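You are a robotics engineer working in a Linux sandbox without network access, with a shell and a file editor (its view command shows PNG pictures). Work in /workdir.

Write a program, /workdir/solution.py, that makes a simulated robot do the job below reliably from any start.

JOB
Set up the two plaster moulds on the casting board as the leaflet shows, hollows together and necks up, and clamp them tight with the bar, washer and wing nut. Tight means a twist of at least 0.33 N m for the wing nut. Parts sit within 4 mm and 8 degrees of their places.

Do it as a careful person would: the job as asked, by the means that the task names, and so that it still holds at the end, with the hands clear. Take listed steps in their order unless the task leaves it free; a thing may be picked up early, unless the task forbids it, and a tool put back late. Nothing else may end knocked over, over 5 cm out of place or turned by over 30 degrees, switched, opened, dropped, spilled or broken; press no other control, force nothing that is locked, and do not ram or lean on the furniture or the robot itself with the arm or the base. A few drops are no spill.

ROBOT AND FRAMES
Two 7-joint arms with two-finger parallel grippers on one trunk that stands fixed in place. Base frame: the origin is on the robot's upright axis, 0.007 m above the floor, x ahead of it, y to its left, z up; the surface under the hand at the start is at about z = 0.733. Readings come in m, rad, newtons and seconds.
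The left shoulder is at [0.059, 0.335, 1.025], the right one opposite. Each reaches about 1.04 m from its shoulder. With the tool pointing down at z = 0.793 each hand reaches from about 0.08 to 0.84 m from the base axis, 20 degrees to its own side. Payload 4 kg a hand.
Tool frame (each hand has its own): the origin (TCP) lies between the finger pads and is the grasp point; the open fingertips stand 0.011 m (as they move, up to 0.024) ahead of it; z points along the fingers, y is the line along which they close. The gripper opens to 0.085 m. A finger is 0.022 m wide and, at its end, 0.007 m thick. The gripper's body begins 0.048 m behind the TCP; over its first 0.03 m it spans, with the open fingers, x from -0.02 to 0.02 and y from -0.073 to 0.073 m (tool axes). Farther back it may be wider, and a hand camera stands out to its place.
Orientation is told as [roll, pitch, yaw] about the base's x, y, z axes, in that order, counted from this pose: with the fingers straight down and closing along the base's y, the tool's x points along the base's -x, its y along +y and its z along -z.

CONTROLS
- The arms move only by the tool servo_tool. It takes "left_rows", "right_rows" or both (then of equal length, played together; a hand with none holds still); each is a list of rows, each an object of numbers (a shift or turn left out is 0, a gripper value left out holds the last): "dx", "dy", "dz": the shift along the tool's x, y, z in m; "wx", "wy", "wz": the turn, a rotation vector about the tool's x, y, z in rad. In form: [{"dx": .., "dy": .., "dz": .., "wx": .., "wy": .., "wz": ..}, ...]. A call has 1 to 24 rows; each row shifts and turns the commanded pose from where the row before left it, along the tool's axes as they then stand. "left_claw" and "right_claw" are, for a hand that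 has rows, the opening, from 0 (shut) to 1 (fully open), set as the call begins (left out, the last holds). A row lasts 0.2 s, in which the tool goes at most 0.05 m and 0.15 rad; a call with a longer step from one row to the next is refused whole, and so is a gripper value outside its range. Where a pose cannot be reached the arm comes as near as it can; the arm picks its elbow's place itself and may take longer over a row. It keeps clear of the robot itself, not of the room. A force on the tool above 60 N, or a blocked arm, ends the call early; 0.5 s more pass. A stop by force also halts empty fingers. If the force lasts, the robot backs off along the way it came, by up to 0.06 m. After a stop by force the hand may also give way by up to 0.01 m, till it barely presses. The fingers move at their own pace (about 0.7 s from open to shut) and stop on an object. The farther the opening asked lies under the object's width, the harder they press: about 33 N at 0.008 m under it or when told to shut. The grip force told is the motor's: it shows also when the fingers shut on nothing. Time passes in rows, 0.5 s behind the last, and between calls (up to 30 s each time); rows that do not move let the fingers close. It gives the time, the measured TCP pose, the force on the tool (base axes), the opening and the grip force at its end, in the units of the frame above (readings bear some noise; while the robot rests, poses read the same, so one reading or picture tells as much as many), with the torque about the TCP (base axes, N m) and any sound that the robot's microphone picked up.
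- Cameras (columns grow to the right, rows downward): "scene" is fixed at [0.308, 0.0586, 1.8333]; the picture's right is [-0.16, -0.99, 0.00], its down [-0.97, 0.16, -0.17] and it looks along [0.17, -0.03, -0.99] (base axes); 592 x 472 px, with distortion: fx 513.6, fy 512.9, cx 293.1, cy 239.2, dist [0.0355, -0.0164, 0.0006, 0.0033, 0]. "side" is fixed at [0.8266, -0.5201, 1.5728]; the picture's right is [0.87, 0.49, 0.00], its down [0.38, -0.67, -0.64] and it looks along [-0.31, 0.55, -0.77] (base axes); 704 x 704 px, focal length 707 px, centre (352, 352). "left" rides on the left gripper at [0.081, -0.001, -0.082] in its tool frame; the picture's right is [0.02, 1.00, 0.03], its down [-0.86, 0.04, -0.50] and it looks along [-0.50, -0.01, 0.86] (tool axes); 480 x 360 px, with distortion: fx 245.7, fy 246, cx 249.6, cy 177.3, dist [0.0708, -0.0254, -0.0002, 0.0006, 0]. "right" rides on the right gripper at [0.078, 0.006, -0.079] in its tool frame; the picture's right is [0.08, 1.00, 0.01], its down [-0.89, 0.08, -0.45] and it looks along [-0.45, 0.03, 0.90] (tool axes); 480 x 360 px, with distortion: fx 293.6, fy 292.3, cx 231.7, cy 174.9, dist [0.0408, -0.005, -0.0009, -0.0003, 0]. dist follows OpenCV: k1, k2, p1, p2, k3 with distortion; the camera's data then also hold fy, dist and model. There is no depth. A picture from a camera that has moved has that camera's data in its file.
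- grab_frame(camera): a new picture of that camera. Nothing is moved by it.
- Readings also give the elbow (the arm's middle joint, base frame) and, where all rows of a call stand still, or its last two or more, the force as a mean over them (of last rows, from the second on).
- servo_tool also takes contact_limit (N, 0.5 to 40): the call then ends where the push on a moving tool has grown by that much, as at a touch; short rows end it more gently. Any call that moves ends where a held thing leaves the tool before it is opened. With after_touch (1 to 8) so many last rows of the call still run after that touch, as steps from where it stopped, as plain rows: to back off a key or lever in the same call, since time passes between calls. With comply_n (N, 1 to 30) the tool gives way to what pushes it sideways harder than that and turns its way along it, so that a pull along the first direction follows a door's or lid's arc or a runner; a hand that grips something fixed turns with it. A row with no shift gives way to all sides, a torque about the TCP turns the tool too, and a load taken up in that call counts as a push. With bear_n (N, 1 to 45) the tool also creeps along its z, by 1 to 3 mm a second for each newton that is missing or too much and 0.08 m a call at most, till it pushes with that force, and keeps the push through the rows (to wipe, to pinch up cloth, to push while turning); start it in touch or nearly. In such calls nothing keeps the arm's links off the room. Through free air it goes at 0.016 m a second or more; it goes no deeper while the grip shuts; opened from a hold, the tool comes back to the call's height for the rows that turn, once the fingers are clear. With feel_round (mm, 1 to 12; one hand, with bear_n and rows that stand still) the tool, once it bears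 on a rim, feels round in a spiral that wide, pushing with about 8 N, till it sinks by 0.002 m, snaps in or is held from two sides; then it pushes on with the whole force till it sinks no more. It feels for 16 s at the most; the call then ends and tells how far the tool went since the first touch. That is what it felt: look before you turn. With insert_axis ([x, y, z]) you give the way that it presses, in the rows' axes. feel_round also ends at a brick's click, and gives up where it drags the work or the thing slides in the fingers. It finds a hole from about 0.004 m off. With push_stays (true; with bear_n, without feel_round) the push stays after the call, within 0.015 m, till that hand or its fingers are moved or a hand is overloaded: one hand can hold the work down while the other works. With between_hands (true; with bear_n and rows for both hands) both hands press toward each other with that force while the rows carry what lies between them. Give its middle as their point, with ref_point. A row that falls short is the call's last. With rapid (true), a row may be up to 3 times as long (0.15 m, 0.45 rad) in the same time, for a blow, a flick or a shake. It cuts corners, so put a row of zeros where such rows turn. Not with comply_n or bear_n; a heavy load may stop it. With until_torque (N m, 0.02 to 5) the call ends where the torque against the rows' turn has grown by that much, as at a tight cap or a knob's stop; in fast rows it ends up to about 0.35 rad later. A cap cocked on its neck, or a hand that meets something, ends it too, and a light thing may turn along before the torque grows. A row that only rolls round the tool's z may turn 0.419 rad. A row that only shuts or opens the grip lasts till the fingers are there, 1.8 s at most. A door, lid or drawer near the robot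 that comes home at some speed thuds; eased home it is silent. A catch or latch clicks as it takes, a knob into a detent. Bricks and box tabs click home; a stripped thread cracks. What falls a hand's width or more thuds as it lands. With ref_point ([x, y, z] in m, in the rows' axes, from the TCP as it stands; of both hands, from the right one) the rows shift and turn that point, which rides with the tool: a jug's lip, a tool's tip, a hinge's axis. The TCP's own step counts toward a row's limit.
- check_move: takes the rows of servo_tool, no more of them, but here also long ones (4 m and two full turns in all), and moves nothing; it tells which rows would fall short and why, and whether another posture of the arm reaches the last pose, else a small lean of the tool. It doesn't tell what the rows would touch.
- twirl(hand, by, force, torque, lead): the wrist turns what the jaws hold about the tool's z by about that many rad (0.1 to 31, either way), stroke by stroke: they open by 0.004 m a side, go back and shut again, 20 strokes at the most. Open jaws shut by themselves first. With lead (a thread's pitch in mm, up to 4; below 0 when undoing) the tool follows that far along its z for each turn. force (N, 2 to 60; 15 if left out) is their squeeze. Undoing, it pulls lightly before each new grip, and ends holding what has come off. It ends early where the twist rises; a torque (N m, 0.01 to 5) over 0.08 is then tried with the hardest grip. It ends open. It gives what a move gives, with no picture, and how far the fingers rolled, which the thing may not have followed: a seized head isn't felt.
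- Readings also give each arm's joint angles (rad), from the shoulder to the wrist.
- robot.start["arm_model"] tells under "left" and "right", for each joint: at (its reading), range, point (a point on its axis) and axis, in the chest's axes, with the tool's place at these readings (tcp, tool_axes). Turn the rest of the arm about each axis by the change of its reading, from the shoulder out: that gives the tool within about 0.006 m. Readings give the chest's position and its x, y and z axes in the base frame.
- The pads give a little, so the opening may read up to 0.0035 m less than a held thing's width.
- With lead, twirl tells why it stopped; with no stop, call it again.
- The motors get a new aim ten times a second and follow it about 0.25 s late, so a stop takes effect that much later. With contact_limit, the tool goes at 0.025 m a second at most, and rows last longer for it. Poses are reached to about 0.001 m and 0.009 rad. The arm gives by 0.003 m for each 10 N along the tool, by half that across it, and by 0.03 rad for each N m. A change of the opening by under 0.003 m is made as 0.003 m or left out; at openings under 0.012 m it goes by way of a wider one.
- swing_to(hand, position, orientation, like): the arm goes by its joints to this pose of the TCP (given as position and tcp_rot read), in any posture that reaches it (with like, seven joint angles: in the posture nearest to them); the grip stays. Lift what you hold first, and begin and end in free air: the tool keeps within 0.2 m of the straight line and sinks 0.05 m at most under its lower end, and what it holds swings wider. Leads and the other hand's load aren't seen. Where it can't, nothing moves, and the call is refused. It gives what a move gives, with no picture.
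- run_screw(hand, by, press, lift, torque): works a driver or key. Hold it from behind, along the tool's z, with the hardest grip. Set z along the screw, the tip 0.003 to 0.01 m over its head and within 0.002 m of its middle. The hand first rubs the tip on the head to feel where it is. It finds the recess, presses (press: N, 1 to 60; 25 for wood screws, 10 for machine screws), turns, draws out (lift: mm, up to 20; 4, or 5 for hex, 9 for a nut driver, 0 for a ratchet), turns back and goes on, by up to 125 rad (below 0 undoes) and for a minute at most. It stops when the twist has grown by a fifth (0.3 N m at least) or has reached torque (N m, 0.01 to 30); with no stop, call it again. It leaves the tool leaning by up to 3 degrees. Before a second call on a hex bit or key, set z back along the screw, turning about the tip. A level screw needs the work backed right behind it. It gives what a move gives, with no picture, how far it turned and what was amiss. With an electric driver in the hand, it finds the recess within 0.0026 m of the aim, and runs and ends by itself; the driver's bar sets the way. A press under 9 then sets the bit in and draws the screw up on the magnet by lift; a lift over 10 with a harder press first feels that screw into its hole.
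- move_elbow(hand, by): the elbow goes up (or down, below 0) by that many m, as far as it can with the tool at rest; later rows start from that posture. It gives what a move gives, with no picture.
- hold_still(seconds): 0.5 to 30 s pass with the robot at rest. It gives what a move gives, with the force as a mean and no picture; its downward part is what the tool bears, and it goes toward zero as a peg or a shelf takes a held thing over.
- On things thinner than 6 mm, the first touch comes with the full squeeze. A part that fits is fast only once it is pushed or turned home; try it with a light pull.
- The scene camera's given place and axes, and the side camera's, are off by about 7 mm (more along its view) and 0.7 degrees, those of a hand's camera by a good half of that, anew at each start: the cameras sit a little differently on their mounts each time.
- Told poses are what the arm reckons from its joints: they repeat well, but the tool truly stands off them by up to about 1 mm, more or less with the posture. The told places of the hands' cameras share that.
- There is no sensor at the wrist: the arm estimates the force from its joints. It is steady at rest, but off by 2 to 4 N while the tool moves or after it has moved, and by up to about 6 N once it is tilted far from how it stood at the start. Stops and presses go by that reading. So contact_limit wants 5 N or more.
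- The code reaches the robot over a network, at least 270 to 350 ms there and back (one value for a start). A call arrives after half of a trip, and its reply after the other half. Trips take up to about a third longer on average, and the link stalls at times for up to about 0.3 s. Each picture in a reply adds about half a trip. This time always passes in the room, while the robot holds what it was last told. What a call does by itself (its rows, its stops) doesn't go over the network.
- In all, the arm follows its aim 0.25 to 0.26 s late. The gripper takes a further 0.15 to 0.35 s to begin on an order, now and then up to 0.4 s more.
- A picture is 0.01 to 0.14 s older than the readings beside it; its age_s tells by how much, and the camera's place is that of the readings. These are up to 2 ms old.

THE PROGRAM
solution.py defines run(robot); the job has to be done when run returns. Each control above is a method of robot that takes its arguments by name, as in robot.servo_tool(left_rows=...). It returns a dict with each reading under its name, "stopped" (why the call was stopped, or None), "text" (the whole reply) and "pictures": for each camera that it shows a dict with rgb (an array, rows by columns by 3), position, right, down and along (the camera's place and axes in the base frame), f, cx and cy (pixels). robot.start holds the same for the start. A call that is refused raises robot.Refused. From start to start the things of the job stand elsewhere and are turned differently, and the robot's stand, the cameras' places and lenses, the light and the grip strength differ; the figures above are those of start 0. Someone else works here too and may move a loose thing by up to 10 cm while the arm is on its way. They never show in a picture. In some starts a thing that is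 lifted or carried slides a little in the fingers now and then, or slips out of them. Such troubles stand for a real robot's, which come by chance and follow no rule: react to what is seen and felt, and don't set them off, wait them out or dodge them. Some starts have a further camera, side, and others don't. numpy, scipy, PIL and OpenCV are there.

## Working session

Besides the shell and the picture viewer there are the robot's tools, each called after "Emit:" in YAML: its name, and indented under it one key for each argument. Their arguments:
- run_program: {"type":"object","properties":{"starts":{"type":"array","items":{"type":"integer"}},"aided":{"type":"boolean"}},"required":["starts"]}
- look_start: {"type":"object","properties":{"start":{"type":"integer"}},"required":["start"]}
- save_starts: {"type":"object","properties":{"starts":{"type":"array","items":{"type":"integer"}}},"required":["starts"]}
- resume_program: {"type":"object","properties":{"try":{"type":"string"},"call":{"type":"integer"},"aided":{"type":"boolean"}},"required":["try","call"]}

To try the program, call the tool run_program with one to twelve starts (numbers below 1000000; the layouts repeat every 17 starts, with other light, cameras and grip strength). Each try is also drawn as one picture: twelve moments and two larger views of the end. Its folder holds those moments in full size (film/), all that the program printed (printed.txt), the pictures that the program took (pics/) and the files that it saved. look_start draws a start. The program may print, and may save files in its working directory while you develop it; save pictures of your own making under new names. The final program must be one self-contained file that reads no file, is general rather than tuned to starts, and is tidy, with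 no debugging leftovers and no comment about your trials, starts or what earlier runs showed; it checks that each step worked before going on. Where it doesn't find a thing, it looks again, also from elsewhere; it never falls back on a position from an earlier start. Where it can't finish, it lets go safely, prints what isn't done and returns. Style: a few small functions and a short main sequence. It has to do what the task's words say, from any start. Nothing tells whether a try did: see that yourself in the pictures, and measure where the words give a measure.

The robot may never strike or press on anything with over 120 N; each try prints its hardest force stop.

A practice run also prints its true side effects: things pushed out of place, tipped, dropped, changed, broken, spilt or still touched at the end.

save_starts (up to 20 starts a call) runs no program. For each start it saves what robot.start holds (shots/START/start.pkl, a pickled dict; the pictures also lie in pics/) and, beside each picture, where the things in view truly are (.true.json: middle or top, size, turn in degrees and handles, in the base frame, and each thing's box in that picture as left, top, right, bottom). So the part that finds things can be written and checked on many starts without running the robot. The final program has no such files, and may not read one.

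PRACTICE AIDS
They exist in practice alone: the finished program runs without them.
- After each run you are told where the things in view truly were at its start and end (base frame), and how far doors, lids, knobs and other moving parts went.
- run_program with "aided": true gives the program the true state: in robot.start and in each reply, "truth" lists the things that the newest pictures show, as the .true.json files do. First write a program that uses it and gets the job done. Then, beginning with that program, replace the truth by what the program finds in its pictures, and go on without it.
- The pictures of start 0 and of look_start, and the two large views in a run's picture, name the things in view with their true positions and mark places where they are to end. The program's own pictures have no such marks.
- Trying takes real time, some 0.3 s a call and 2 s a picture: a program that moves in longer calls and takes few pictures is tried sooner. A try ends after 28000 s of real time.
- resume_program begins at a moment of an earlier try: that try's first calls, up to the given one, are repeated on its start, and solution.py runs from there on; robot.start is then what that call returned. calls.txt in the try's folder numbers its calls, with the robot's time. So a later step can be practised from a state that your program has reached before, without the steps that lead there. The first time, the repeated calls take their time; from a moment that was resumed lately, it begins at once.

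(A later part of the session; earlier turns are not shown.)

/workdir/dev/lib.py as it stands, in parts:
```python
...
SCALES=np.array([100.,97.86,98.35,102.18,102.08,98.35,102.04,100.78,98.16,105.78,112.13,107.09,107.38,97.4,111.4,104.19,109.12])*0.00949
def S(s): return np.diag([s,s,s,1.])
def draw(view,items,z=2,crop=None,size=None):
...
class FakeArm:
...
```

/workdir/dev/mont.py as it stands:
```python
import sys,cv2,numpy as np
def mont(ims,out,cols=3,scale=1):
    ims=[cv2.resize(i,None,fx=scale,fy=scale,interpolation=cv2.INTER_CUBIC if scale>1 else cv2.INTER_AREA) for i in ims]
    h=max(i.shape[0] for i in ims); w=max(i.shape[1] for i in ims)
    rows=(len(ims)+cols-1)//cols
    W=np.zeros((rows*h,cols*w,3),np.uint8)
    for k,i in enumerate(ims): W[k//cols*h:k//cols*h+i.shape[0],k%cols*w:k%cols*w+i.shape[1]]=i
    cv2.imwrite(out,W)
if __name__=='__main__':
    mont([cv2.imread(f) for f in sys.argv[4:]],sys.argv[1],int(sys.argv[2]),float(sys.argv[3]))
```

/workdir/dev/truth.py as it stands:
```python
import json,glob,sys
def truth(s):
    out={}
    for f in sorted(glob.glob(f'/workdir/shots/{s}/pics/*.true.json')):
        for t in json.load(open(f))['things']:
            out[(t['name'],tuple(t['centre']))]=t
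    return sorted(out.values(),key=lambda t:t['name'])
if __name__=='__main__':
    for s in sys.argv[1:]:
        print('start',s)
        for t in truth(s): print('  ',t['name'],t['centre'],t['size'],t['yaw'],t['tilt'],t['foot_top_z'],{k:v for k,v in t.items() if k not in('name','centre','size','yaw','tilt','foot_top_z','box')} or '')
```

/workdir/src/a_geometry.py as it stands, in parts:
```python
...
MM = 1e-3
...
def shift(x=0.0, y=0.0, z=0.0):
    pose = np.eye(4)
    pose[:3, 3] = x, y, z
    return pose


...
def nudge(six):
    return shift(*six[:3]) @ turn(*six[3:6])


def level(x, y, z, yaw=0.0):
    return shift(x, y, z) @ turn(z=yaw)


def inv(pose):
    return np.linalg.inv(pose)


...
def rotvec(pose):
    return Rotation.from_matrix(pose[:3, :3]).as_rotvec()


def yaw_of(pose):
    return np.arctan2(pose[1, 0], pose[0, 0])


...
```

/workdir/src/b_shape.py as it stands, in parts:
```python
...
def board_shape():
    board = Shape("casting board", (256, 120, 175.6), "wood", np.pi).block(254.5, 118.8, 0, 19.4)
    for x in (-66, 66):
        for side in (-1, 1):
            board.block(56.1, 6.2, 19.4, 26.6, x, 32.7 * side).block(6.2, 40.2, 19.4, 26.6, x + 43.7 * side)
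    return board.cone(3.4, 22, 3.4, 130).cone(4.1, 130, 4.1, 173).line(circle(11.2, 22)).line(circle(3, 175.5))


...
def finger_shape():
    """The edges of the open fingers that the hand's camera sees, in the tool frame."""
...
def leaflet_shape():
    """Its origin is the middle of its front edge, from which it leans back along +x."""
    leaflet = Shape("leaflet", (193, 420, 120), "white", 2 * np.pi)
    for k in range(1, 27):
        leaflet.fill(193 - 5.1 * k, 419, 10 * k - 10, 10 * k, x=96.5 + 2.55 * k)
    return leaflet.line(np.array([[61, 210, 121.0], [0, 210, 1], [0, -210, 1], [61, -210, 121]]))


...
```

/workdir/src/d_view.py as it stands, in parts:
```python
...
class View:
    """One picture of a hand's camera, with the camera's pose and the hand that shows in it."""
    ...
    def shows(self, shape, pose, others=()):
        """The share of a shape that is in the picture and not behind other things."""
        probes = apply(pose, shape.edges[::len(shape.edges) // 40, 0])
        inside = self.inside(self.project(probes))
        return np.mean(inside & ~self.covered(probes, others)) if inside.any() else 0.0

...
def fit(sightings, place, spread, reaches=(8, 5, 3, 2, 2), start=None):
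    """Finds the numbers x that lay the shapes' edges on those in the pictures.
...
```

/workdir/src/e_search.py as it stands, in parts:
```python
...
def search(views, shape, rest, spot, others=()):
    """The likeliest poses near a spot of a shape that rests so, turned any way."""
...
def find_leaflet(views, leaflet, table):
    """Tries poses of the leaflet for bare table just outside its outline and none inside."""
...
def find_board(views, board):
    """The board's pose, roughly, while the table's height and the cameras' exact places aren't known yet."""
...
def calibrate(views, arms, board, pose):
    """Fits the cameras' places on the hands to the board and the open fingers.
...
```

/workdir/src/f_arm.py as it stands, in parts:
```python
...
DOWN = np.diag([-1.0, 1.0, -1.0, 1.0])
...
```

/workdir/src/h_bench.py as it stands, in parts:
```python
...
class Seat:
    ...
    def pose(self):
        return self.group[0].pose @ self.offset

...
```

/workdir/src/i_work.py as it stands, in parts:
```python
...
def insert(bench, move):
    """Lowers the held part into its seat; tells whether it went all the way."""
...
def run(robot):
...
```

View /tmp/m.jpg

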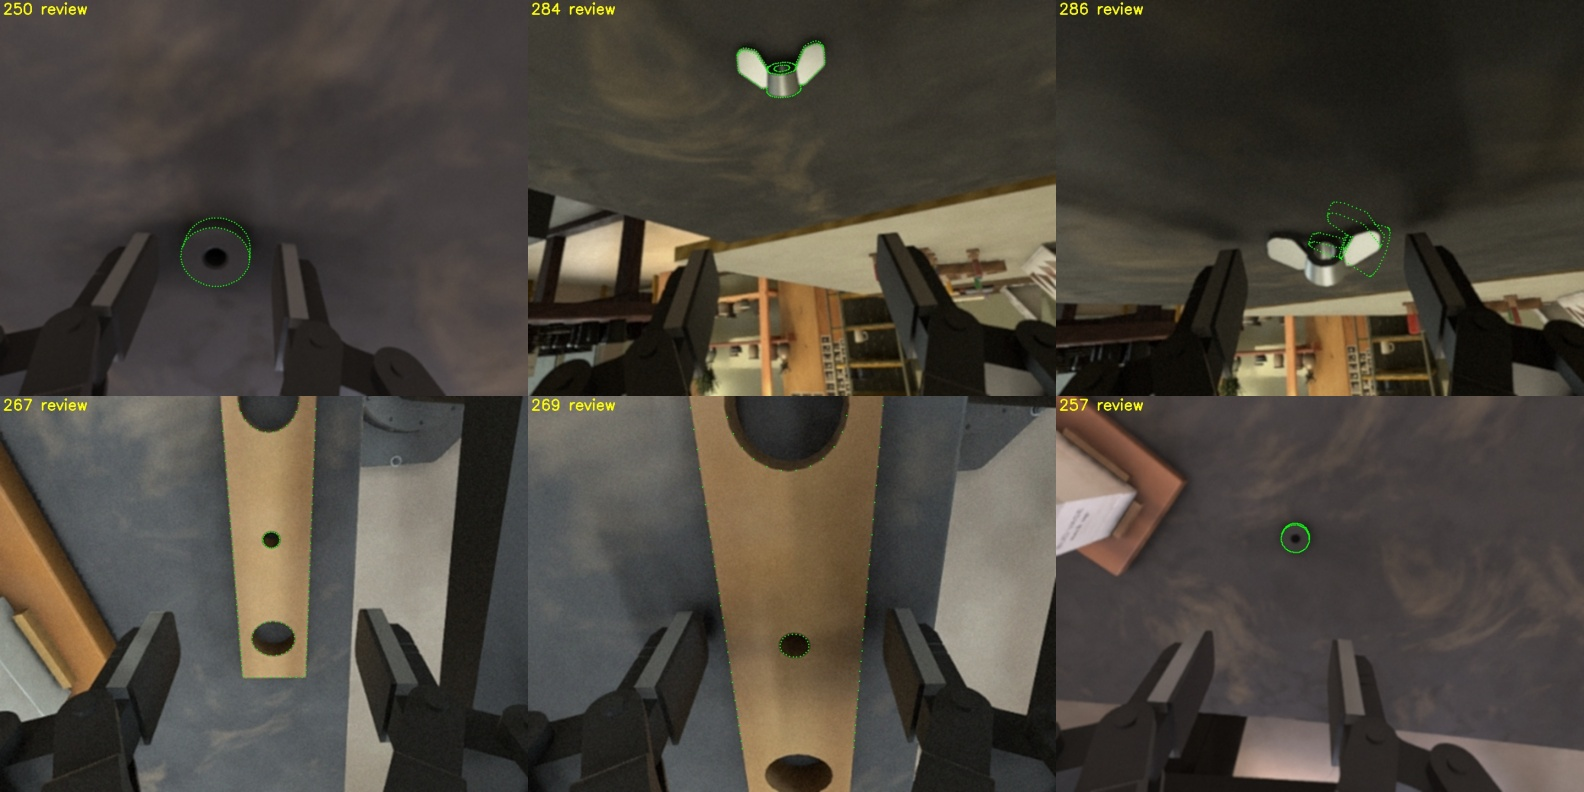

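```bash
cd /workdir && for s in 0 3 10; do head -14 runs/008_start$s/log.txt | cut -c1-150; done; cat dev/lib.py dev/t_board.py; ls runs/008_start0 | head -20; ls runs/008_start0/pics | head -30; cat runs/008_start0/pics/$(ls runs/008_start0/pics | grep json | sed -n 6p)
```

```text
[34] calibrated [628.4  45.4 736.1] 0.9520904822896681 0.7207453551319204 True
[34]   found clamp bar [429.  20. 743.] 0.90 err [-0.  0.  4.] yaw 0.2 tilt 0.0/0
[34]   found mould foot [699.9 250.2 748.6] 0.85 err [-0.1  0.2  3.6] yaw 0.6 tilt 0.0/0
[34]   found mould foot [688.2 389.3 749.1] 0.84 err [-0.8  0.3  4.1] yaw -0.1 tilt 0.0/0
[34]   found mould collar [ 681.6 -289.2  751.8] 0.82 err [1.6 0.8 2.8] yaw 0.1 tilt 0.0/0
[34]   found mould half [449.8 307.5 776.3] 0.81 err [-0.2  0.5  3.3] yaw -0.4 tilt 0.0/0
[34]   found mould half [ 584.7 -304.6  776.4] 0.79 err [ 0.7 -0.6  3.4] yaw 0.7 tilt 0.0/0
[34]   found mould collar [ 481.2 -316.3  751.9] 0.78 err [ 0.2 -0.3  2.9] yaw 1.2 tilt 0.0/0
[34]   found mould half [ 406.6 -235.1  775.5] 0.76 err [ 0.6 -0.1  2.5] yaw 0.7 tilt 0.0/0
[34]   found mould half [538.8 383.8 776.4] 0.75 err [-0.2  0.8  3.4] yaw 0.3 tilt 0.0/0
[34]   found wing nut [408.6 249.1 742.9] 0.63 err [-0.4  1.1  3.9] yaw 0.9 tilt 115.0/115
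[34]   found washer [ 561.4 -185.1  740.6] 0.73 err [ 1.4 -0.1  3.6] yaw -0.0 tilt 0.0/0
[34] MOVE mould foot left seat cost 0.00 from [699.9 250.2 766.9] to [591.9  -5.7 784.7] tilts [0. 0.] w 51 gap 9 cpu 18
[36]    review mould foot 0.89 moved 0.5 err [-0.1 -0.3  3.7] yaw 0.5 tilt 0.0/0
[32] calibrated [529.3 -79.2 736.3] 0.9736785551063356 0.7629330163788586 True
[32]   found clamp bar [355.3  92.3 743.5] 0.90 err [ 0.3  0.3 -0.5] yaw 0.4 tilt 0.0/0
[32]   found mould foot [553.7 176.2 749.2] 0.91 err [ 0.7  0.2 -0.8] yaw -0.4 tilt 0.0/0
[32]   found mould half [695.4 -49.1 777.9] 0.86 err [ 0.4 -0.1 -0.1] yaw 0.0 tilt 0.0/0
[32]   found mould half [426.1  94.3 777.8] 0.84 err [ 0.1  0.3 -0.2] yaw 0.1 tilt 0.0/0
[32]   found mould foot [ 402.4 -341.   748.9] 0.84 err [ 0.4 -0.  -1.1] yaw 0.0 tilt 0.0/0
[32]   found mould collar [404.6 391.7 753.6] 0.83 err [ 0.6  0.7 -0.4] yaw 0.1 tilt 0.0/0
[32]   found mould half [612.6 285.1 777.8] 0.83 err [ 0.6  1.1 -0.2] yaw 0.3 tilt 0.0/0
[32]   found mould half [ 640.4 -186.3  777.2] 0.83 err [ 0.4 -0.3 -0.8] yaw -0.6 tilt 0.0/0
[32]   found mould collar [ 385.4 -171.7  753.6] 0.79 err [ 0.4  0.3 -0.4] yaw 0.2 tilt 0.0/0
[32]   found wing nut [ 563.  -369.1  743.1] 0.74 err [-0.  -0.1 -0.9] yaw -0.2 tilt 115.0/115
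[32]   found washer [697.6  50.8 740.6] 0.58 err [ 0.6  0.8 -0.4] yaw -0.0 tilt 0.0/0
[32] MOVE mould foot left seat cost 0.00 from [553.7 176.2 767.1] to [ 527.8 -143.4  785.3] tilts [0. 0.] w 53 gap 9 cpu 20
[34]    review mould foot 0.93 moved 0.5 err [ 0.4  0.3 -0.8] yaw -0.2 tilt 0.0/0
[32] calibrated [495.8  75.3 747.2] 1.0645369748050066 0.7663357843889544 True
[32]   found clamp bar [303.4  94.5 753.9] 0.92 err [ 0.4 -0.5 -1.1] yaw -0.1 tilt 0.0/0
[32]   found mould foot [ 644.5 -182.4  761.4] 0.89 err [ 1.5  0.6 -0.6] yaw 0.2 tilt 0.0/0
[32]   found mould foot [630.6 392.2 761.8] 0.86 err [-0.4  0.2 -0.2] yaw 0.7 tilt 0.0/0
[32]   found mould half [ 462.6 -268.3  792.3] 0.82 err [ 0.6 -0.3 -0.7] yaw -0.1 tilt 0.0/0
[32]   found mould half [624.2  29.7 793.3] 0.81 err [1.2 0.7 0.3] yaw 0.3 tilt 0.0/0
[32]   found mould half [578.  283.3 793.5] 0.81 err [-0.   0.3  0.5] yaw 0.2 tilt 0.0/0
[32]   found mould collar [377.6 -14.5 766. ] 0.79 err [ 1.6 -0.5 -0. ] yaw 0.0 tilt 0.0/0
[32]   found mould collar [410.9 284.7 766.9] 0.74 err [-0.1 -0.3  0.9] yaw -0.3 tilt 0.0/0
[32]   found mould half [ 370.2 -159.3  791.9] 0.72 err [ 1.2 -0.3 -1.1] yaw -0.7 tilt 0.0/0
[32]   found wing nut [ 286.4 -114.   754.1] 0.70 err [ 1.4  0.  -0.9] yaw -0.7 tilt 115.0/115
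[32]   found washer [624.4 -41.9 752.3] 0.66 err [1.4 0.1 0.3] yaw 0.0 tilt 0.0/0
[32] MOVE mould foot right seat cost 0.00 from [ 644.5 -182.4  778.1] to [500.7   5.3 797.8] tilts [0. 0.] w 57 gap 9 cpu 19
[35]    review mould foot 0.92 moved 0.8 err [ 0.9  0.2 -0.6] yaw 0.4 tilt 0.0/0
import glob,sys,pickle,time
sys.path.insert(0,'/workdir/dev')
exec(''.join(l for f in sorted(glob.glob('/workdir/src/*.py')) for l in open(f) if '# DEV' not in l))
from mont import mont
from truth import truth
np.set_printoptions(precision=2,suppress=True,linewidth=200)
SCALES=np.array([100.,97.86,98.35,102.18,102.08,98.35,102.04,100.78,98.16,105.78,112.13,107.09,107.38,97.4,111.4,104.19,109.12])*0.00949
def S(s): return np.diag([s,s,s,1.])
def draw(view,items,z=2,crop=None,size=None):
    im=cv2.resize(np.ascontiguousarray(view.rgb[:,:,::-1]),None,fx=z,fy=z,interpolation=cv2.INTER_CUBIC); allp=[]
    for k,(shape,pose,*o) in enumerate(items):
        _,px,_=visible_edges(view,shape,pose,o[0] if o else ())
        for u in (px+0.5)*z-0.5: cv2.circle(im,tuple(np.round(u).astype(int)),1 if z>2 else 0,[(0,255,0),(0,0,255),(255,0,255),(255,200,0)][k%4],-1)
        allp.append(px)
    if crop and len(allp[0]):
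        p=allp[0]*z; c=(p.max(0)+p.min(0))/2; r=int((p.max(0)-p.min(0)).max()+crop*z)
        im=cv2.resize(cv2.getRectSubPix(im,(r,r),tuple(c)),(size,size),interpolation=cv2.INTER_AREA)
    return im
class FakeArm:
    def __init__(self,name): self.name=name; self.correction=np.eye(4); self.side=1 if name=='left' else -1
def load_shots(f):
    out=[]; arms={n:FakeArm(n) for n in('left','right')}
    for x in pickle.load(open(f,'rb')):
        T=np.eye(4); T[:3,:3]=x['R']; T[:3,3]=x['p']; a=arms[x['hand']]; a.pose=T; a.opening=x['opening']
        v=View(x['pic'],a); v.tag=x['tag']; v.name=x['hand']; v.opening=x['opening']; v.truth=x.get('truth'); out.append(v)
    return out
from lib import *
import os
def calibrate(views,board,pose):
    n=len(views)
    def place(x):
        for i,v in enumerate(views): v.pose=shift(*x[17+3*i:20+3*i])@v.told@nudge(x[5:11] if v.name=='left' else x[11:17])
        return [pose@level(*x[:4])@S(1+x[4])]*n
    x,q=fit([(v,board,()) for v in views],place,[.01,.01,.015,.1,.07]+([.003]*3+[.006]*3)*2+[.00015]*3*n,(14,10,8,6,4,3,2,2))
    place(x); return x,pose@level(*x[:4]),q
ims=[]
for f in sorted(glob.glob('/workdir/runs/00[67]*/shots.pkl')):
    s=int(f.split('start')[1].split('/')[0]); V=load_shots(f); T=truth(s%17); t0=time.time()
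    SV=[v for v in V if v.tag=='survey']; board=board_shape(); leaf=leaflet_shape()
    c=search(SV,board,shift(z=.74),(.2,-.45,.8,.45),most=3)
    c=[settle(SV,board,p,rise=.02,reaches=(8,6,4,3)) for p in c]; L=[likeness(SV,board,p) or 0 for p in c]; P=c[np.argmax(L)]; t1=time.time()
    views=[v for v in V if v.tag=='calib']+[v for v in SV if v.offside(P[:3,3])<0.45]
    x,P,q=calibrate(views,board,P); t2=time.time()
    tb=[t for t in T if t['name']=='casting board'][0]
    print(s,np.array(L),'err',(P[:3,3]-[*tb['centre'][:2],tb['foot_top_z'][0]])*1000,'yaw %.1f'%((np.degrees(yaw_of(P))-tb['yaw']+90)%180-90),'scale err %.2f%%'%((1+x[4]-SCALES[s%17])*100),'q %.2f %.2f'%(min(q),np.mean(q)),len(q))
    LP=find_leaflet([v for v in V if v.tag in('survey','calib')],leaf,P[2,3]); L=[]
    if LP is None: LP=np.eye(4)
    tl=[t for x_ in pickle.load(open(f,'rb')) for t in x_['truth'] if t['name']=='leaflet']
    print('    leaf',np.array(L),(apply(LP,[.0965,0,0])[:2]-tl[0]['centre'][:2])*1000 if tl else LP[:2,3],'%.1f %.1f %.1f'%(t1-t0,t2-t1,time.time()-t2))
    pickle.dump((x,P,LP),open(f'cal_{s}.pkl','wb'))
    ims.append(draw(min(SV,key=lambda v:v.offside(LP[:3,3])),[(leaf,LP)],z=3))
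mont(ims,'/tmp/a.png',4,1/3)
calls.txt
cp034.pkl
cp054.pkl
cp076.pkl
cp098.pkl
cp120.pkl
cp143.pkl
cp166.pkl
cp189.pkl
cp210.pkl
cp242.pkl
cp253.pkl
cp264.pkl
cp275.pkl
cp286.pkl
cp297.pkl
cp308.pkl
cp319.pkl
cp330.pkl
cp341.pkl
000_left.json
000_left.png
000_right.json
000_right.png
000_scene.json
000_scene.png
000_side.json
000_side.png
006_left.json
006_left.png
008_left.json
008_left.png
011_left.json
011_left.png
013_left.json
013_left.png
017_right.json
017_right.png
020_right.json
020_right.png
022_right.json
022_right.png
025_right.json
025_right.png
028_right.json
028_right.png
032_right.json
032_right.png
035_right.json
035_right.png
{"position": [0.3991, 0.2308, 1.1318], "right": [0.9993, 0.0199, -0.0322], "down": [0.0333, -0.8664, 0.4983], "along": [-0.0179, -0.499, -0.8665], "f": 245.7, "cx": 249.6, "cy": 177.3, "fy": 246.0, "dist": [0.0708, -0.0254, -0.0002, 0.0006, 0], "model": "radial", "age_s": 0.025}
```

```bash
cd /workdir && head -36 runs/008_start0/trace.txt | cut -c1-260; head -5 runs/008_start0/calls.txt; python3 - <<'E'
import pickle
d=pickle.load(open('shots/0/start.pkl','rb')); print(d.keys())
E
```

```text
1 swing {'hand': 'right'} -> t10 [ 299.7 -580.1 1047.4] F [-0.8, -0.8, 0.8] T [0.0, -0.27, 0.13] o 0.085 g 0.0 q [-0.7  0.1  0.1  1.7 -0.   1.3 -0.8]  []
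2 servo {'left_rows': (2, [0.0, 0.0, -54.4, 0.0, 0.0, 0.0])} -> t12 [ 506.8  196.  1047.3] F [-1.4, 0.7, -0.3] T [-0.1, -0.33, -0.01] o 0.085 g 0.0 q [-0.2  0.5 -0.7  1.4  0.3  1.4  2.6]  ["left joints allow a turn about the tool's z of: [1.047, -6.109]"]
3 swing {'hand': 'left'} -> t23 [ 379.7  519.8 1049.7] F [-0.9, -0.7, -1.5] T [0.16, -0.18, 0.04] o 0.085 g 0.0 q [-0.5  0.2  0.   1.7  0.   1.3 -1. ]  []
4 look {'camera': 'left'}
5 swing {'hand': 'left'} -> t27 [ 400.   149.9 1049.9] F [-0.2, 0.8, -1.7] T [-0.13, 0.13, 0.05] o 0.085 g 0.1 q [ 0.4  0.2 -0.1  1.6  0.   1.3 -2.1]  []
6 look {'camera': 'left'}
7 swing {'hand': 'left'} -> t30 [ 580.1  220.  1049.8] F [-0.7, -0.8, -1.3] T [0.12, -0.07, 0.06] o 0.085 g 0.0 q [ 0.2  0.5  0.   1.1 -0.   1.5 -1.8]  []
8 look {'camera': 'left'}
9 swing {'hand': 'left'} -> t33 [ 600.2  520.  1050.2] F [-0.2, -0.5, 0.4] T [0.21, -0.09, 0.14] o 0.085 g 0.0 q [-0.3  0.7  0.   0.9 -0.   1.6 -1.2]  []
10 look {'camera': 'left'}
11 swing {'hand': 'left'} -> t37 [ 299.5  580.4 1047. ] F [-1.0, -0.5, -1.7] T [0.07, -0.07, 0.01] o 0.085 g 0.1 q [-0.7  0.1  0.1  1.8 -0.   1.3 -0.7]  []
12 swing {'hand': 'right'} -> t39 [ 380.  -520.2 1049.6] F [-0.1, 0.3, 0.6] T [-0.04, -0.2, 0.23] o 0.085 g 0.1 q [-0.6  0.2 -0.   1.7  0.   1.3 -1. ]  []
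13 look {'camera': 'right'}
14 swing {'hand': 'right'} -> t44 [ 399.9 -150.2 1049.9] F [-0.1, -1.1, -0.5] T [0.08, -0.14, 0.04] o 0.085 g 0.0 q [ 0.5  0.2  0.   1.6  0.   1.3 -2.1]  []
15 look {'camera': 'right'}
16 swing {'hand': 'right'} -> t46 [ 580.  -219.7 1049.3] F [0.2, 0.7, -0.2] T [-0.22, 0.05, -0.02] o 0.085 g 0.1 q [ 0.2  0.5  0.   1.1 -0.   1.5 -1.8]  []
17 look {'camera': 'right'}
18 swing {'hand': 'right'} -> t50 [ 599.9 -520.5 1049.7] F [0.2, 0.9, 0.2] T [-0.18, -0.17, 0.08] o 0.085 g 0.1 q [-0.3  0.7  0.   0.9 -0.   1.6 -1.2]  []
19 look {'camera': 'right'}
20 swing {'hand': 'right'} -> t62 [ 633.4   48.1 1049.4] F [0.5, -1.2, -0.9] T [0.11, 0.02, 0.01] o 0.085 g 0.1 q [ 0.5  0.9 -0.   0.6 -0.2  1.5  2.1]  []
21 look {'camera': 'right'}
22 servo {'right_rows': (1, [0.3, 1.4, -5.0, 0.0, -0.0, 0.0])} -> t63 [ 632.2   48.2 1054.8] F [-2.1, -1.0, -1.6] T [0.16, -0.39, -0.13] o 0.085 g 0.0 q [ 0.5  0.9 -0.   0.6 -0.2  1.5  2.1]  ["right joints allow a turn about the tool's z of: [5.411, -1.047]"]
23 swing {'hand': 'right'} -> t70 [ 633.6   48.  1046.8] F [-0.1, -0.5, -0.1] T [-0.01, -0.18, 0.01] o 0.085 g 0.1 q [ 0.6  0.8  0.   0.6 -0.   1.5  0. ]  []
24 look {'camera': 'right'}
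25 swing {'hand': 'right'} -> t78 [ 632.6   48.1 1048.9] F [-1.3, 1.2, -2.2] T [-0.3, -0.31, 0.03] o 0.085 g 0.2 q [ 0.7  0.8  0.   0.6  0.2  1.5 -2.1]  []
26 look {'camera': 'right'}
27 servo {'right_rows': (1, [0.3, -1.5, -5.5, -0.0, -0.0, 0.0])} -> t80 [ 632.8   48.  1054.4] F [-1.6, 0.8, -1.3] T [-0.2, -0.29, 0.07] o 0.085 g 0.1 q [ 0.7  0.8  0.   0.6  0.2  1.5 -2.1]  ["right joints allow a turn about the tool's z of: [1.047, -5.411]"]
28 swing {'hand': 'right'} -> t85 [ 299.5 -579.6 1047.6] F [0.3, 0.4, 0.1] T [-0.14, 0.03, 0.0] o 0.085 g 0.1 q [-0.8  0.1  0.1  1.7 -0.   1.3 -0.7]  []
29 swing {'hand': 'left'} -> t94 [ 632.7   47.9 1048.4] F [-1.2, 0.6, -0.9] T [-0.21, -0.16, 0.04] o 0.085 g 0.0 q [ 0.4  0.9 -0.   0.5 -0.2  1.7  2.1]  []
30 look {'camera': 'left'}
31 swing {'hand': 'left'} -> t102 [ 633.    47.4 1046.8] F [-1.6, -1.0, -0.3] T [0.03, -0.18, 0.09] o 0.085 g 0.1 q [ 0.5  0.8  0.   0.6 -0.   1.7  0. ]  []
32 look {'camera': 'left'}
33 swing {'hand': 'left'} -> t110 [ 632.7   48.4 1048.8] F [-1.5, -0.8, -0.5] T [0.06, -0.18, -0.02] o 0.085 g 0.1 q [ 0.6  0.8  0.   0.6  0.2  1.7 -2.1]  []
34 look {'camera': 'left'}
35 swing {'hand': 'left'} -> t136 [700.  250.4 955.4] F [-1.4, -0.6, -1.6] T [0.11, -0.32, -0.01] o 0.085 g 0.0 q [ 0.1  0.9 -0.   0.7  0.   1.5  0.9]  []
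36 look {'camera': 'left'}
1 10.2 s swing_to
2 11.5 s servo_tool
3 22.8 s swing_to
4 23.2 s grab_frame
5 27.3 s swing_to
dict_keys(['stopped', 'text', 't', 'left_position', 'left_tcp_rot', 'left_wrist_force', 'left_ft_torque', 'left_opening', 'left_grasp_force', 'left_joint angles', 'left_elbow', 'right_position', 'right_tcp_rot', 'right_wrist_force', 'right_ft_torque', 'right_opening', 'right_grasp_force', 'right_joint angles', 'right_elbow', 'chest position', 'chest axes', 'pictures', 'arm_model'])
```

```bash
cd /workdir && cat >> dev/lib.py <<'E'
def load_run(run, start=None):
    """Views of a run from its pics/ and trace.txt, by call number."""
    import json,re,os
    from PIL import Image
    s=int(run.rstrip('/').split('start')[1]); st=pickle.load(open(f'/workdir/shots/{s}/start.pkl','rb'))
    arms={n:FakeArm(n) for n in('left','right')}; mount={}
    def told(p):
        T=shift(*p['position']); T[:3,:3]=Rotation.from_matrix(np.column_stack([p['right'],p['down'],p['along']])).as_matrix(); return T
    for n in arms:
        T=shift(*st[n+'_position']); T[:3,:3]=Rotation.from_euler('xyz',st[n+'_tcp_rot']).as_matrix()@DOWN[:3,:3]; mount[n]=inv(T)@told(st['pictures'][n])
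    files=sorted(f for f in glob.glob(run+'/pics/*.json') if not os.path.basename(f).startswith('000')); out={}; op={'left':.085,'right':.085}; k=0
    for l in open(run+'/trace.txt'):
        n='left' if 'left' in l.split('->')[0] else 'right'
        if ' look ' not in l[:12]:
            m=re.search(r' o ([\d.]+)',l); op[n]=float(m.group(1)) if m else op[n]; continue
        if k>=len(files): break
        p=json.load(open(files[k])); p['rgb']=np.array(Image.open(files[k][:-4]+'png').convert('RGB')); k+=1
        a=arms[n]; a.pose=told(p)@inv(mount[n]); a.opening=op[n]; out[int(l.split()[0])]=View(p,a)
    return out,list(arms.values())
E
cat > /tmp/t1.py <<'E'
import sys; sys.path.insert(0,'/workdir/dev')
from lib import *
for s in (0,3,10):
    V,arms=load_run(f'runs/008_start{s}'); K=sorted(V); board=board_shape()
    SV=[V[k] for k in K[:8]]; pose=find_board(SV,board)
    views=[v for v in SV if v.shows(board,pose)>.6]+[V[k] for k in K[8:14]]
    P,sc,share=calibrate(views,arms,board,pose)
    tb=[t for t in truth(s) if t['name']=='casting board'][0]
    print(s,len(views),pose[:3,3],(P[:3,3]-[*tb['centre'][:2],tb['foot_top_z'][0]])*1000,sc-SCALES[s%17],share)
    for a in arms: print(a.correction[:3,3]*1000,rotvec(a.correction)*1000)
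    if s==0: mont([draw(v,[(finger_shape(),v.tool),(board,P@S(sc))],z=3) for v in (views[-1],views[-4])],'/tmp/a.png',1,1)
E
export OMP_NUM_THREADS=1 OPENBLAS_NUM_THREADS=1; python3 /tmp/t1.py
```

```text
0 9 [0.63 0.05 0.73] [0.43 0.4  3.02] 0.003078849244353976 0.7394732011724731
[-0.53  8.42 -3.74] [ 4.32 -6.34 -2.99]
[ 3.09  0.82 -2.94] [ 3.3   6.32 -4.13]
3 11 [ 0.53 -0.08  0.74] [ 0.28 -0.16 -0.61] 0.003833716481626337 0.8042928165679003
[1.04 1.12 3.04] [5.76 3.87 3.81]
[ 0.95 -0.9  -2.83] [-3.45 -2.77  0.7 ]
10 10 [0.5  0.08 0.75] [ 0.8   0.35 -0.7 ] 0.00047364995689180844 0.8086589413223991
[ 5.11  4.24 -1.87] [-0.28 -5.74  4.84]
[ 1.16 -2.13 -1.86] [12.24  3.57  0.32]
```

View /tmp/a.png

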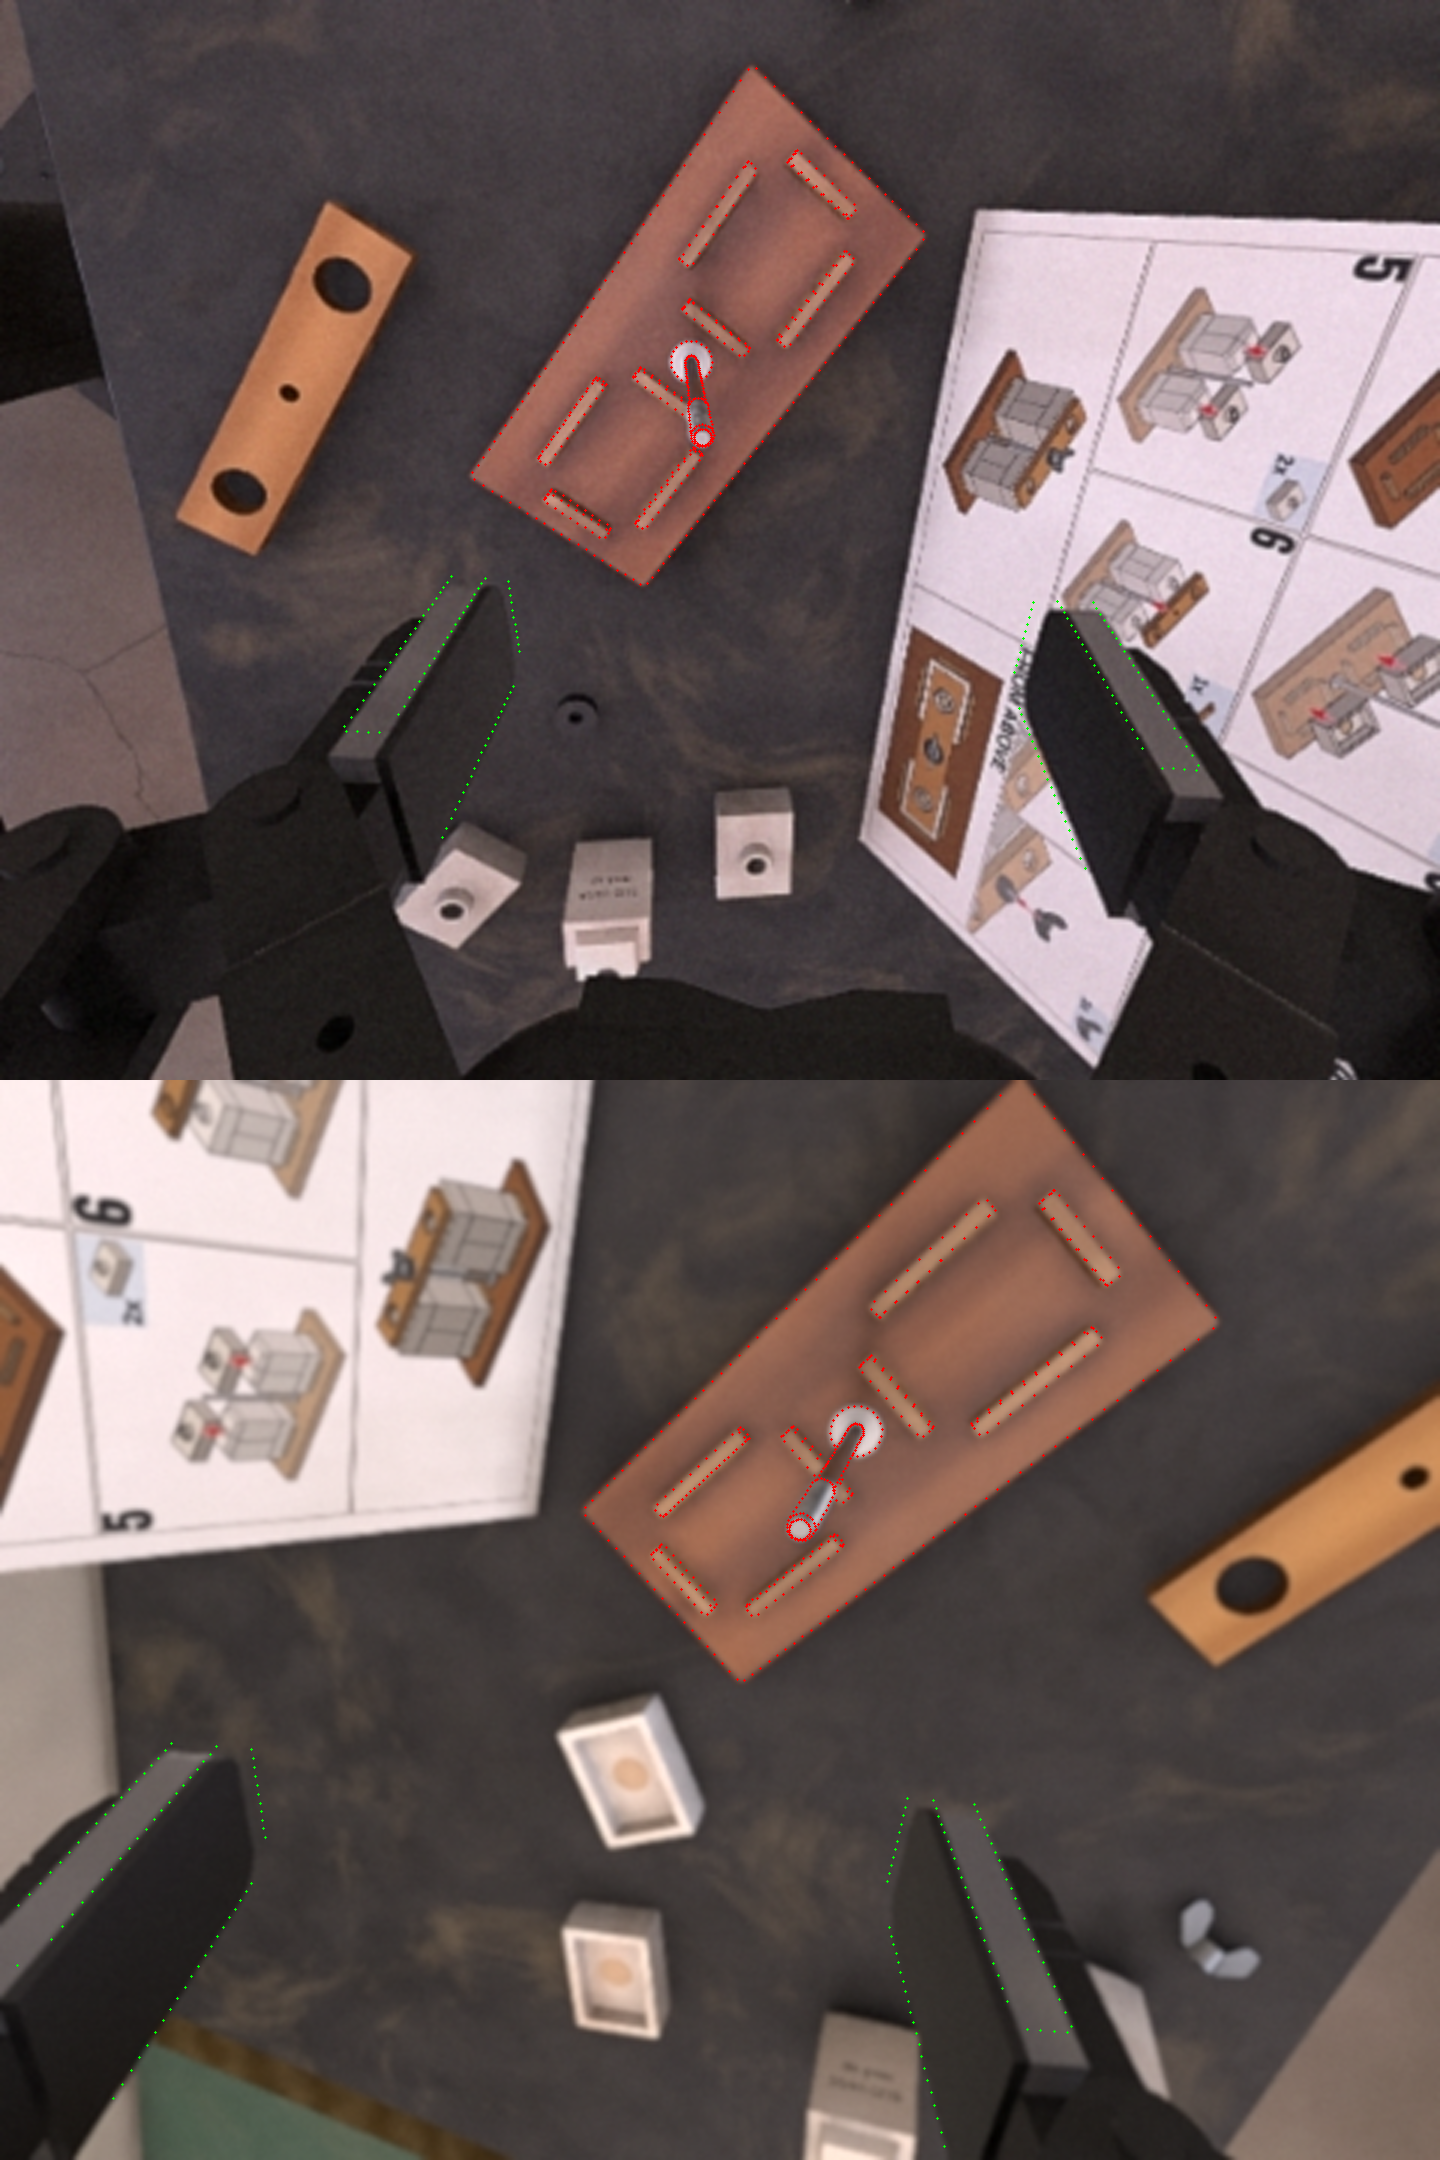

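```bash
cd /workdir && cat > /tmp/t1.py <<'E'
import sys; sys.path.insert(0,'/workdir/dev')
from lib import *
import lib
def calibrate(views, arms, board, pose, R2):
    def place(x):
        for arm, six in zip(arms, x[5:17].reshape(2, 6)):
            arm.correction = nudge(six)
        for view, slack in zip(views, x[17:].reshape(-1, 3)):
            view.pose = shift(*slack) @ view.told @ view.arm.correction
        tools = [shift(*slack) @ view.tool for view, slack in zip(views, x[17:].reshape(-1, 3))]
        return [pose @ level(*x[:4]) @ np.diag([1 + x[4]] * 3 + [1])] * len(views) + tools
    sightings = [(view, shape, ()) for shape in (board, finger_shape()) for view in views]
    spread = [0.01, 0.01, 0.015, 0.1, 0.07] + ([3 * MM] * 3 + [0.006] * 3) * 2 + [0.15 * MM] * 3 * len(views)
    x, _ = fit(sightings[:len(views)], place, spread, (14, 10, 8, 6, 4, 3, 2))
    x, share = fit(sightings, place, spread, R2, start=x)
    place(x)
    return pose @ level(*x[:4]), 1 + x[4], share
for s in (0,3,10):
    V,arms=load_run(f'runs/008_start{s}'); K=sorted(V); board=board_shape()
    SV=[V[k] for k in K[:8]]; pose=find_board(SV,board)
    tb=[t for t in truth(s) if t['name']=='casting board'][0]; T=[*tb['centre'][:2],tb['foot_top_z'][0]]
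    L=find_leaflet(SV,leaflet_shape(),pose[2,3]); print('rough',(pose[:3,3]-T)*1000, L[:2,3],yaw_of(L))
    views=[v for v in SV if v.shows(board,pose)>.6]+[V[k] for k in K[8:14]]
    for R2 in ((3,3,2,2),(8,6,4,3,2,2),(12,10,8,6,4,3,2,2)):
        P,sc,share=calibrate(views,arms,board,pose,R2)
        print(s,len(views),(P[:3,3]-T)*1000,sc-SCALES[s%17],share)
    for v in SV: v.pose=v.told@v.arm.correction
    L=find_leaflet(SV+views[-6:],leaflet_shape(),P[2,3]); print(L[:2,3],yaw_of(L))
E
export OMP_NUM_THREADS=1 OPENBLAS_NUM_THREADS=1; python3 /tmp/t1.py; cat dev/t_parts.py
```

```text
rough [ 5.5   2.58 -5.84] [ 0.78 -0.08] -0.02607309457928545
0 9 [0.43 0.4  3.02] 0.003078849244353976 0.7394732011724731
0 9 [ 0.73  0.55 -0.13] 0.0013457629162834106 0.7700227856476936
0 9 [ 0.73  0.55 -0.14] 0.001362531947674328 0.770168973451972
[ 0.77 -0.09] -0.029439089092396318
rough [-0.35 -0.74  0.15] [ 0.75 -0.07] -0.02978886609974021
3 11 [ 0.28 -0.16 -0.61] 0.003833716481626337 0.8042928165679003
3 11 [ 0.28 -0.16 -0.62] 0.003851263245282288 0.8043774992204201
3 11 [ 0.28 -0.16 -0.61] 0.0038270986095497728 0.8041675167541746
[ 0.75 -0.07] -0.02709347507244036
rough [0.69 6.17 4.67] [0.71 0.14] 0.09108984338893962
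10 10 [ 0.8   0.35 -0.7 ] 0.00047364995689180844 0.8086589413223991
10 10 [ 0.8   0.35 -0.7 ] 0.0004984203838158674 0.8087085221486017
10 10 [ 0.8   0.35 -0.7 ] 0.0004837379020441457 0.8084291718867566
[0.71 0.15] 0.06960301627468683
from lib import *
NAMES={'washer':'thrust washer'}
def setup(f):
    s=int(f.split('start')[1].split('/')[0]); V=load_shots(f); arms=sorted({v.arm for v in V},key=lambda a:a.name)
    SH={k:globals()[k+'_shape']() for k in 'board foot half collar bar washer nut'.split()}
    SV=[v for v in V if v.tag=='survey']; P=find_board(SV,SH['board'])
    P,sc,q=calibrate([v for v in V if v.tag=='calib']+[v for v in SV if v.offside(P[:3,3])<0.45],arms,SH['board'],P)
    for v in V: v.pose=v.told@v.arm.correction
    for h in SH.values(): h.rescale(sc)
    leaf=leaflet_shape(); LP=find_leaflet([v for v in V if v.tag in('survey','calib')],leaf,P[2,3])
    T={}
    for v in V[:8]:
        for t in v.truth: T[(t['name'],round(t['centre'][0]*100),round(t['centre'][1]*100))]=t
    return s,V,Thing(SH['board'],P),Thing(leaf,LP),SH,list(T.values()),sc,q
def err(t,T):
    tt=min([x for x in T if x['name']==NAMES.get(t.shape.name,t.shape.name)],key=lambda x:norm(t.middle()[:2]-x['centre'][:2]))
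    per=t.shape.period or 1e-3; dy=yaw_of(t.pose)-np.radians(tt['yaw'])
    if t.shape.name=='wing nut': dy-=np.pi/2; per=2*np.pi
    return norm(t.middle()[:2]-tt['centre'][:2])*1000,abs(np.degrees((dy+per/2)%per-per/2))
if __name__=='__main__':
  for f in sorted(glob.glob('/workdir/runs/00[67]*/shots.pkl')):
    if len(sys.argv)>1 and f.split('start')[1].split('/')[0] not in sys.argv[1:]: continue
    t0=time.time(); s,V,B,L,SH,T,sc,q=setup(f); SV=[v for v in V if v.tag=='survey']+[v for v in V if v.tag=='calib'][:3]; t1=time.time()
    tb=[t for t in T if t['name']=='casting board'][0]
    F=find_things(SV,[SH[k] for k in 'foot foot half half half half collar collar bar washer nut'.split()],B.pose[2,3],[B,L])
    print(s,(B.pose[:3,3]-[*tb['centre'][:2],tb['foot_top_z'][0]])*1000,'sc %.2f%% q%.2f'%((sc-SCALES[s%17])*100,q),len(F),' '.join(f"{t.shape.name.split()[-1][0]}{t.score:.2f}"+('' if e[0]<3 and e[1]<4 else '(!%.0f %.0f)'%e) for t in F for e in [err(t,T)]),'%.0f %.0fs'%(t1-t0,time.time()-t1),flush=True)
```

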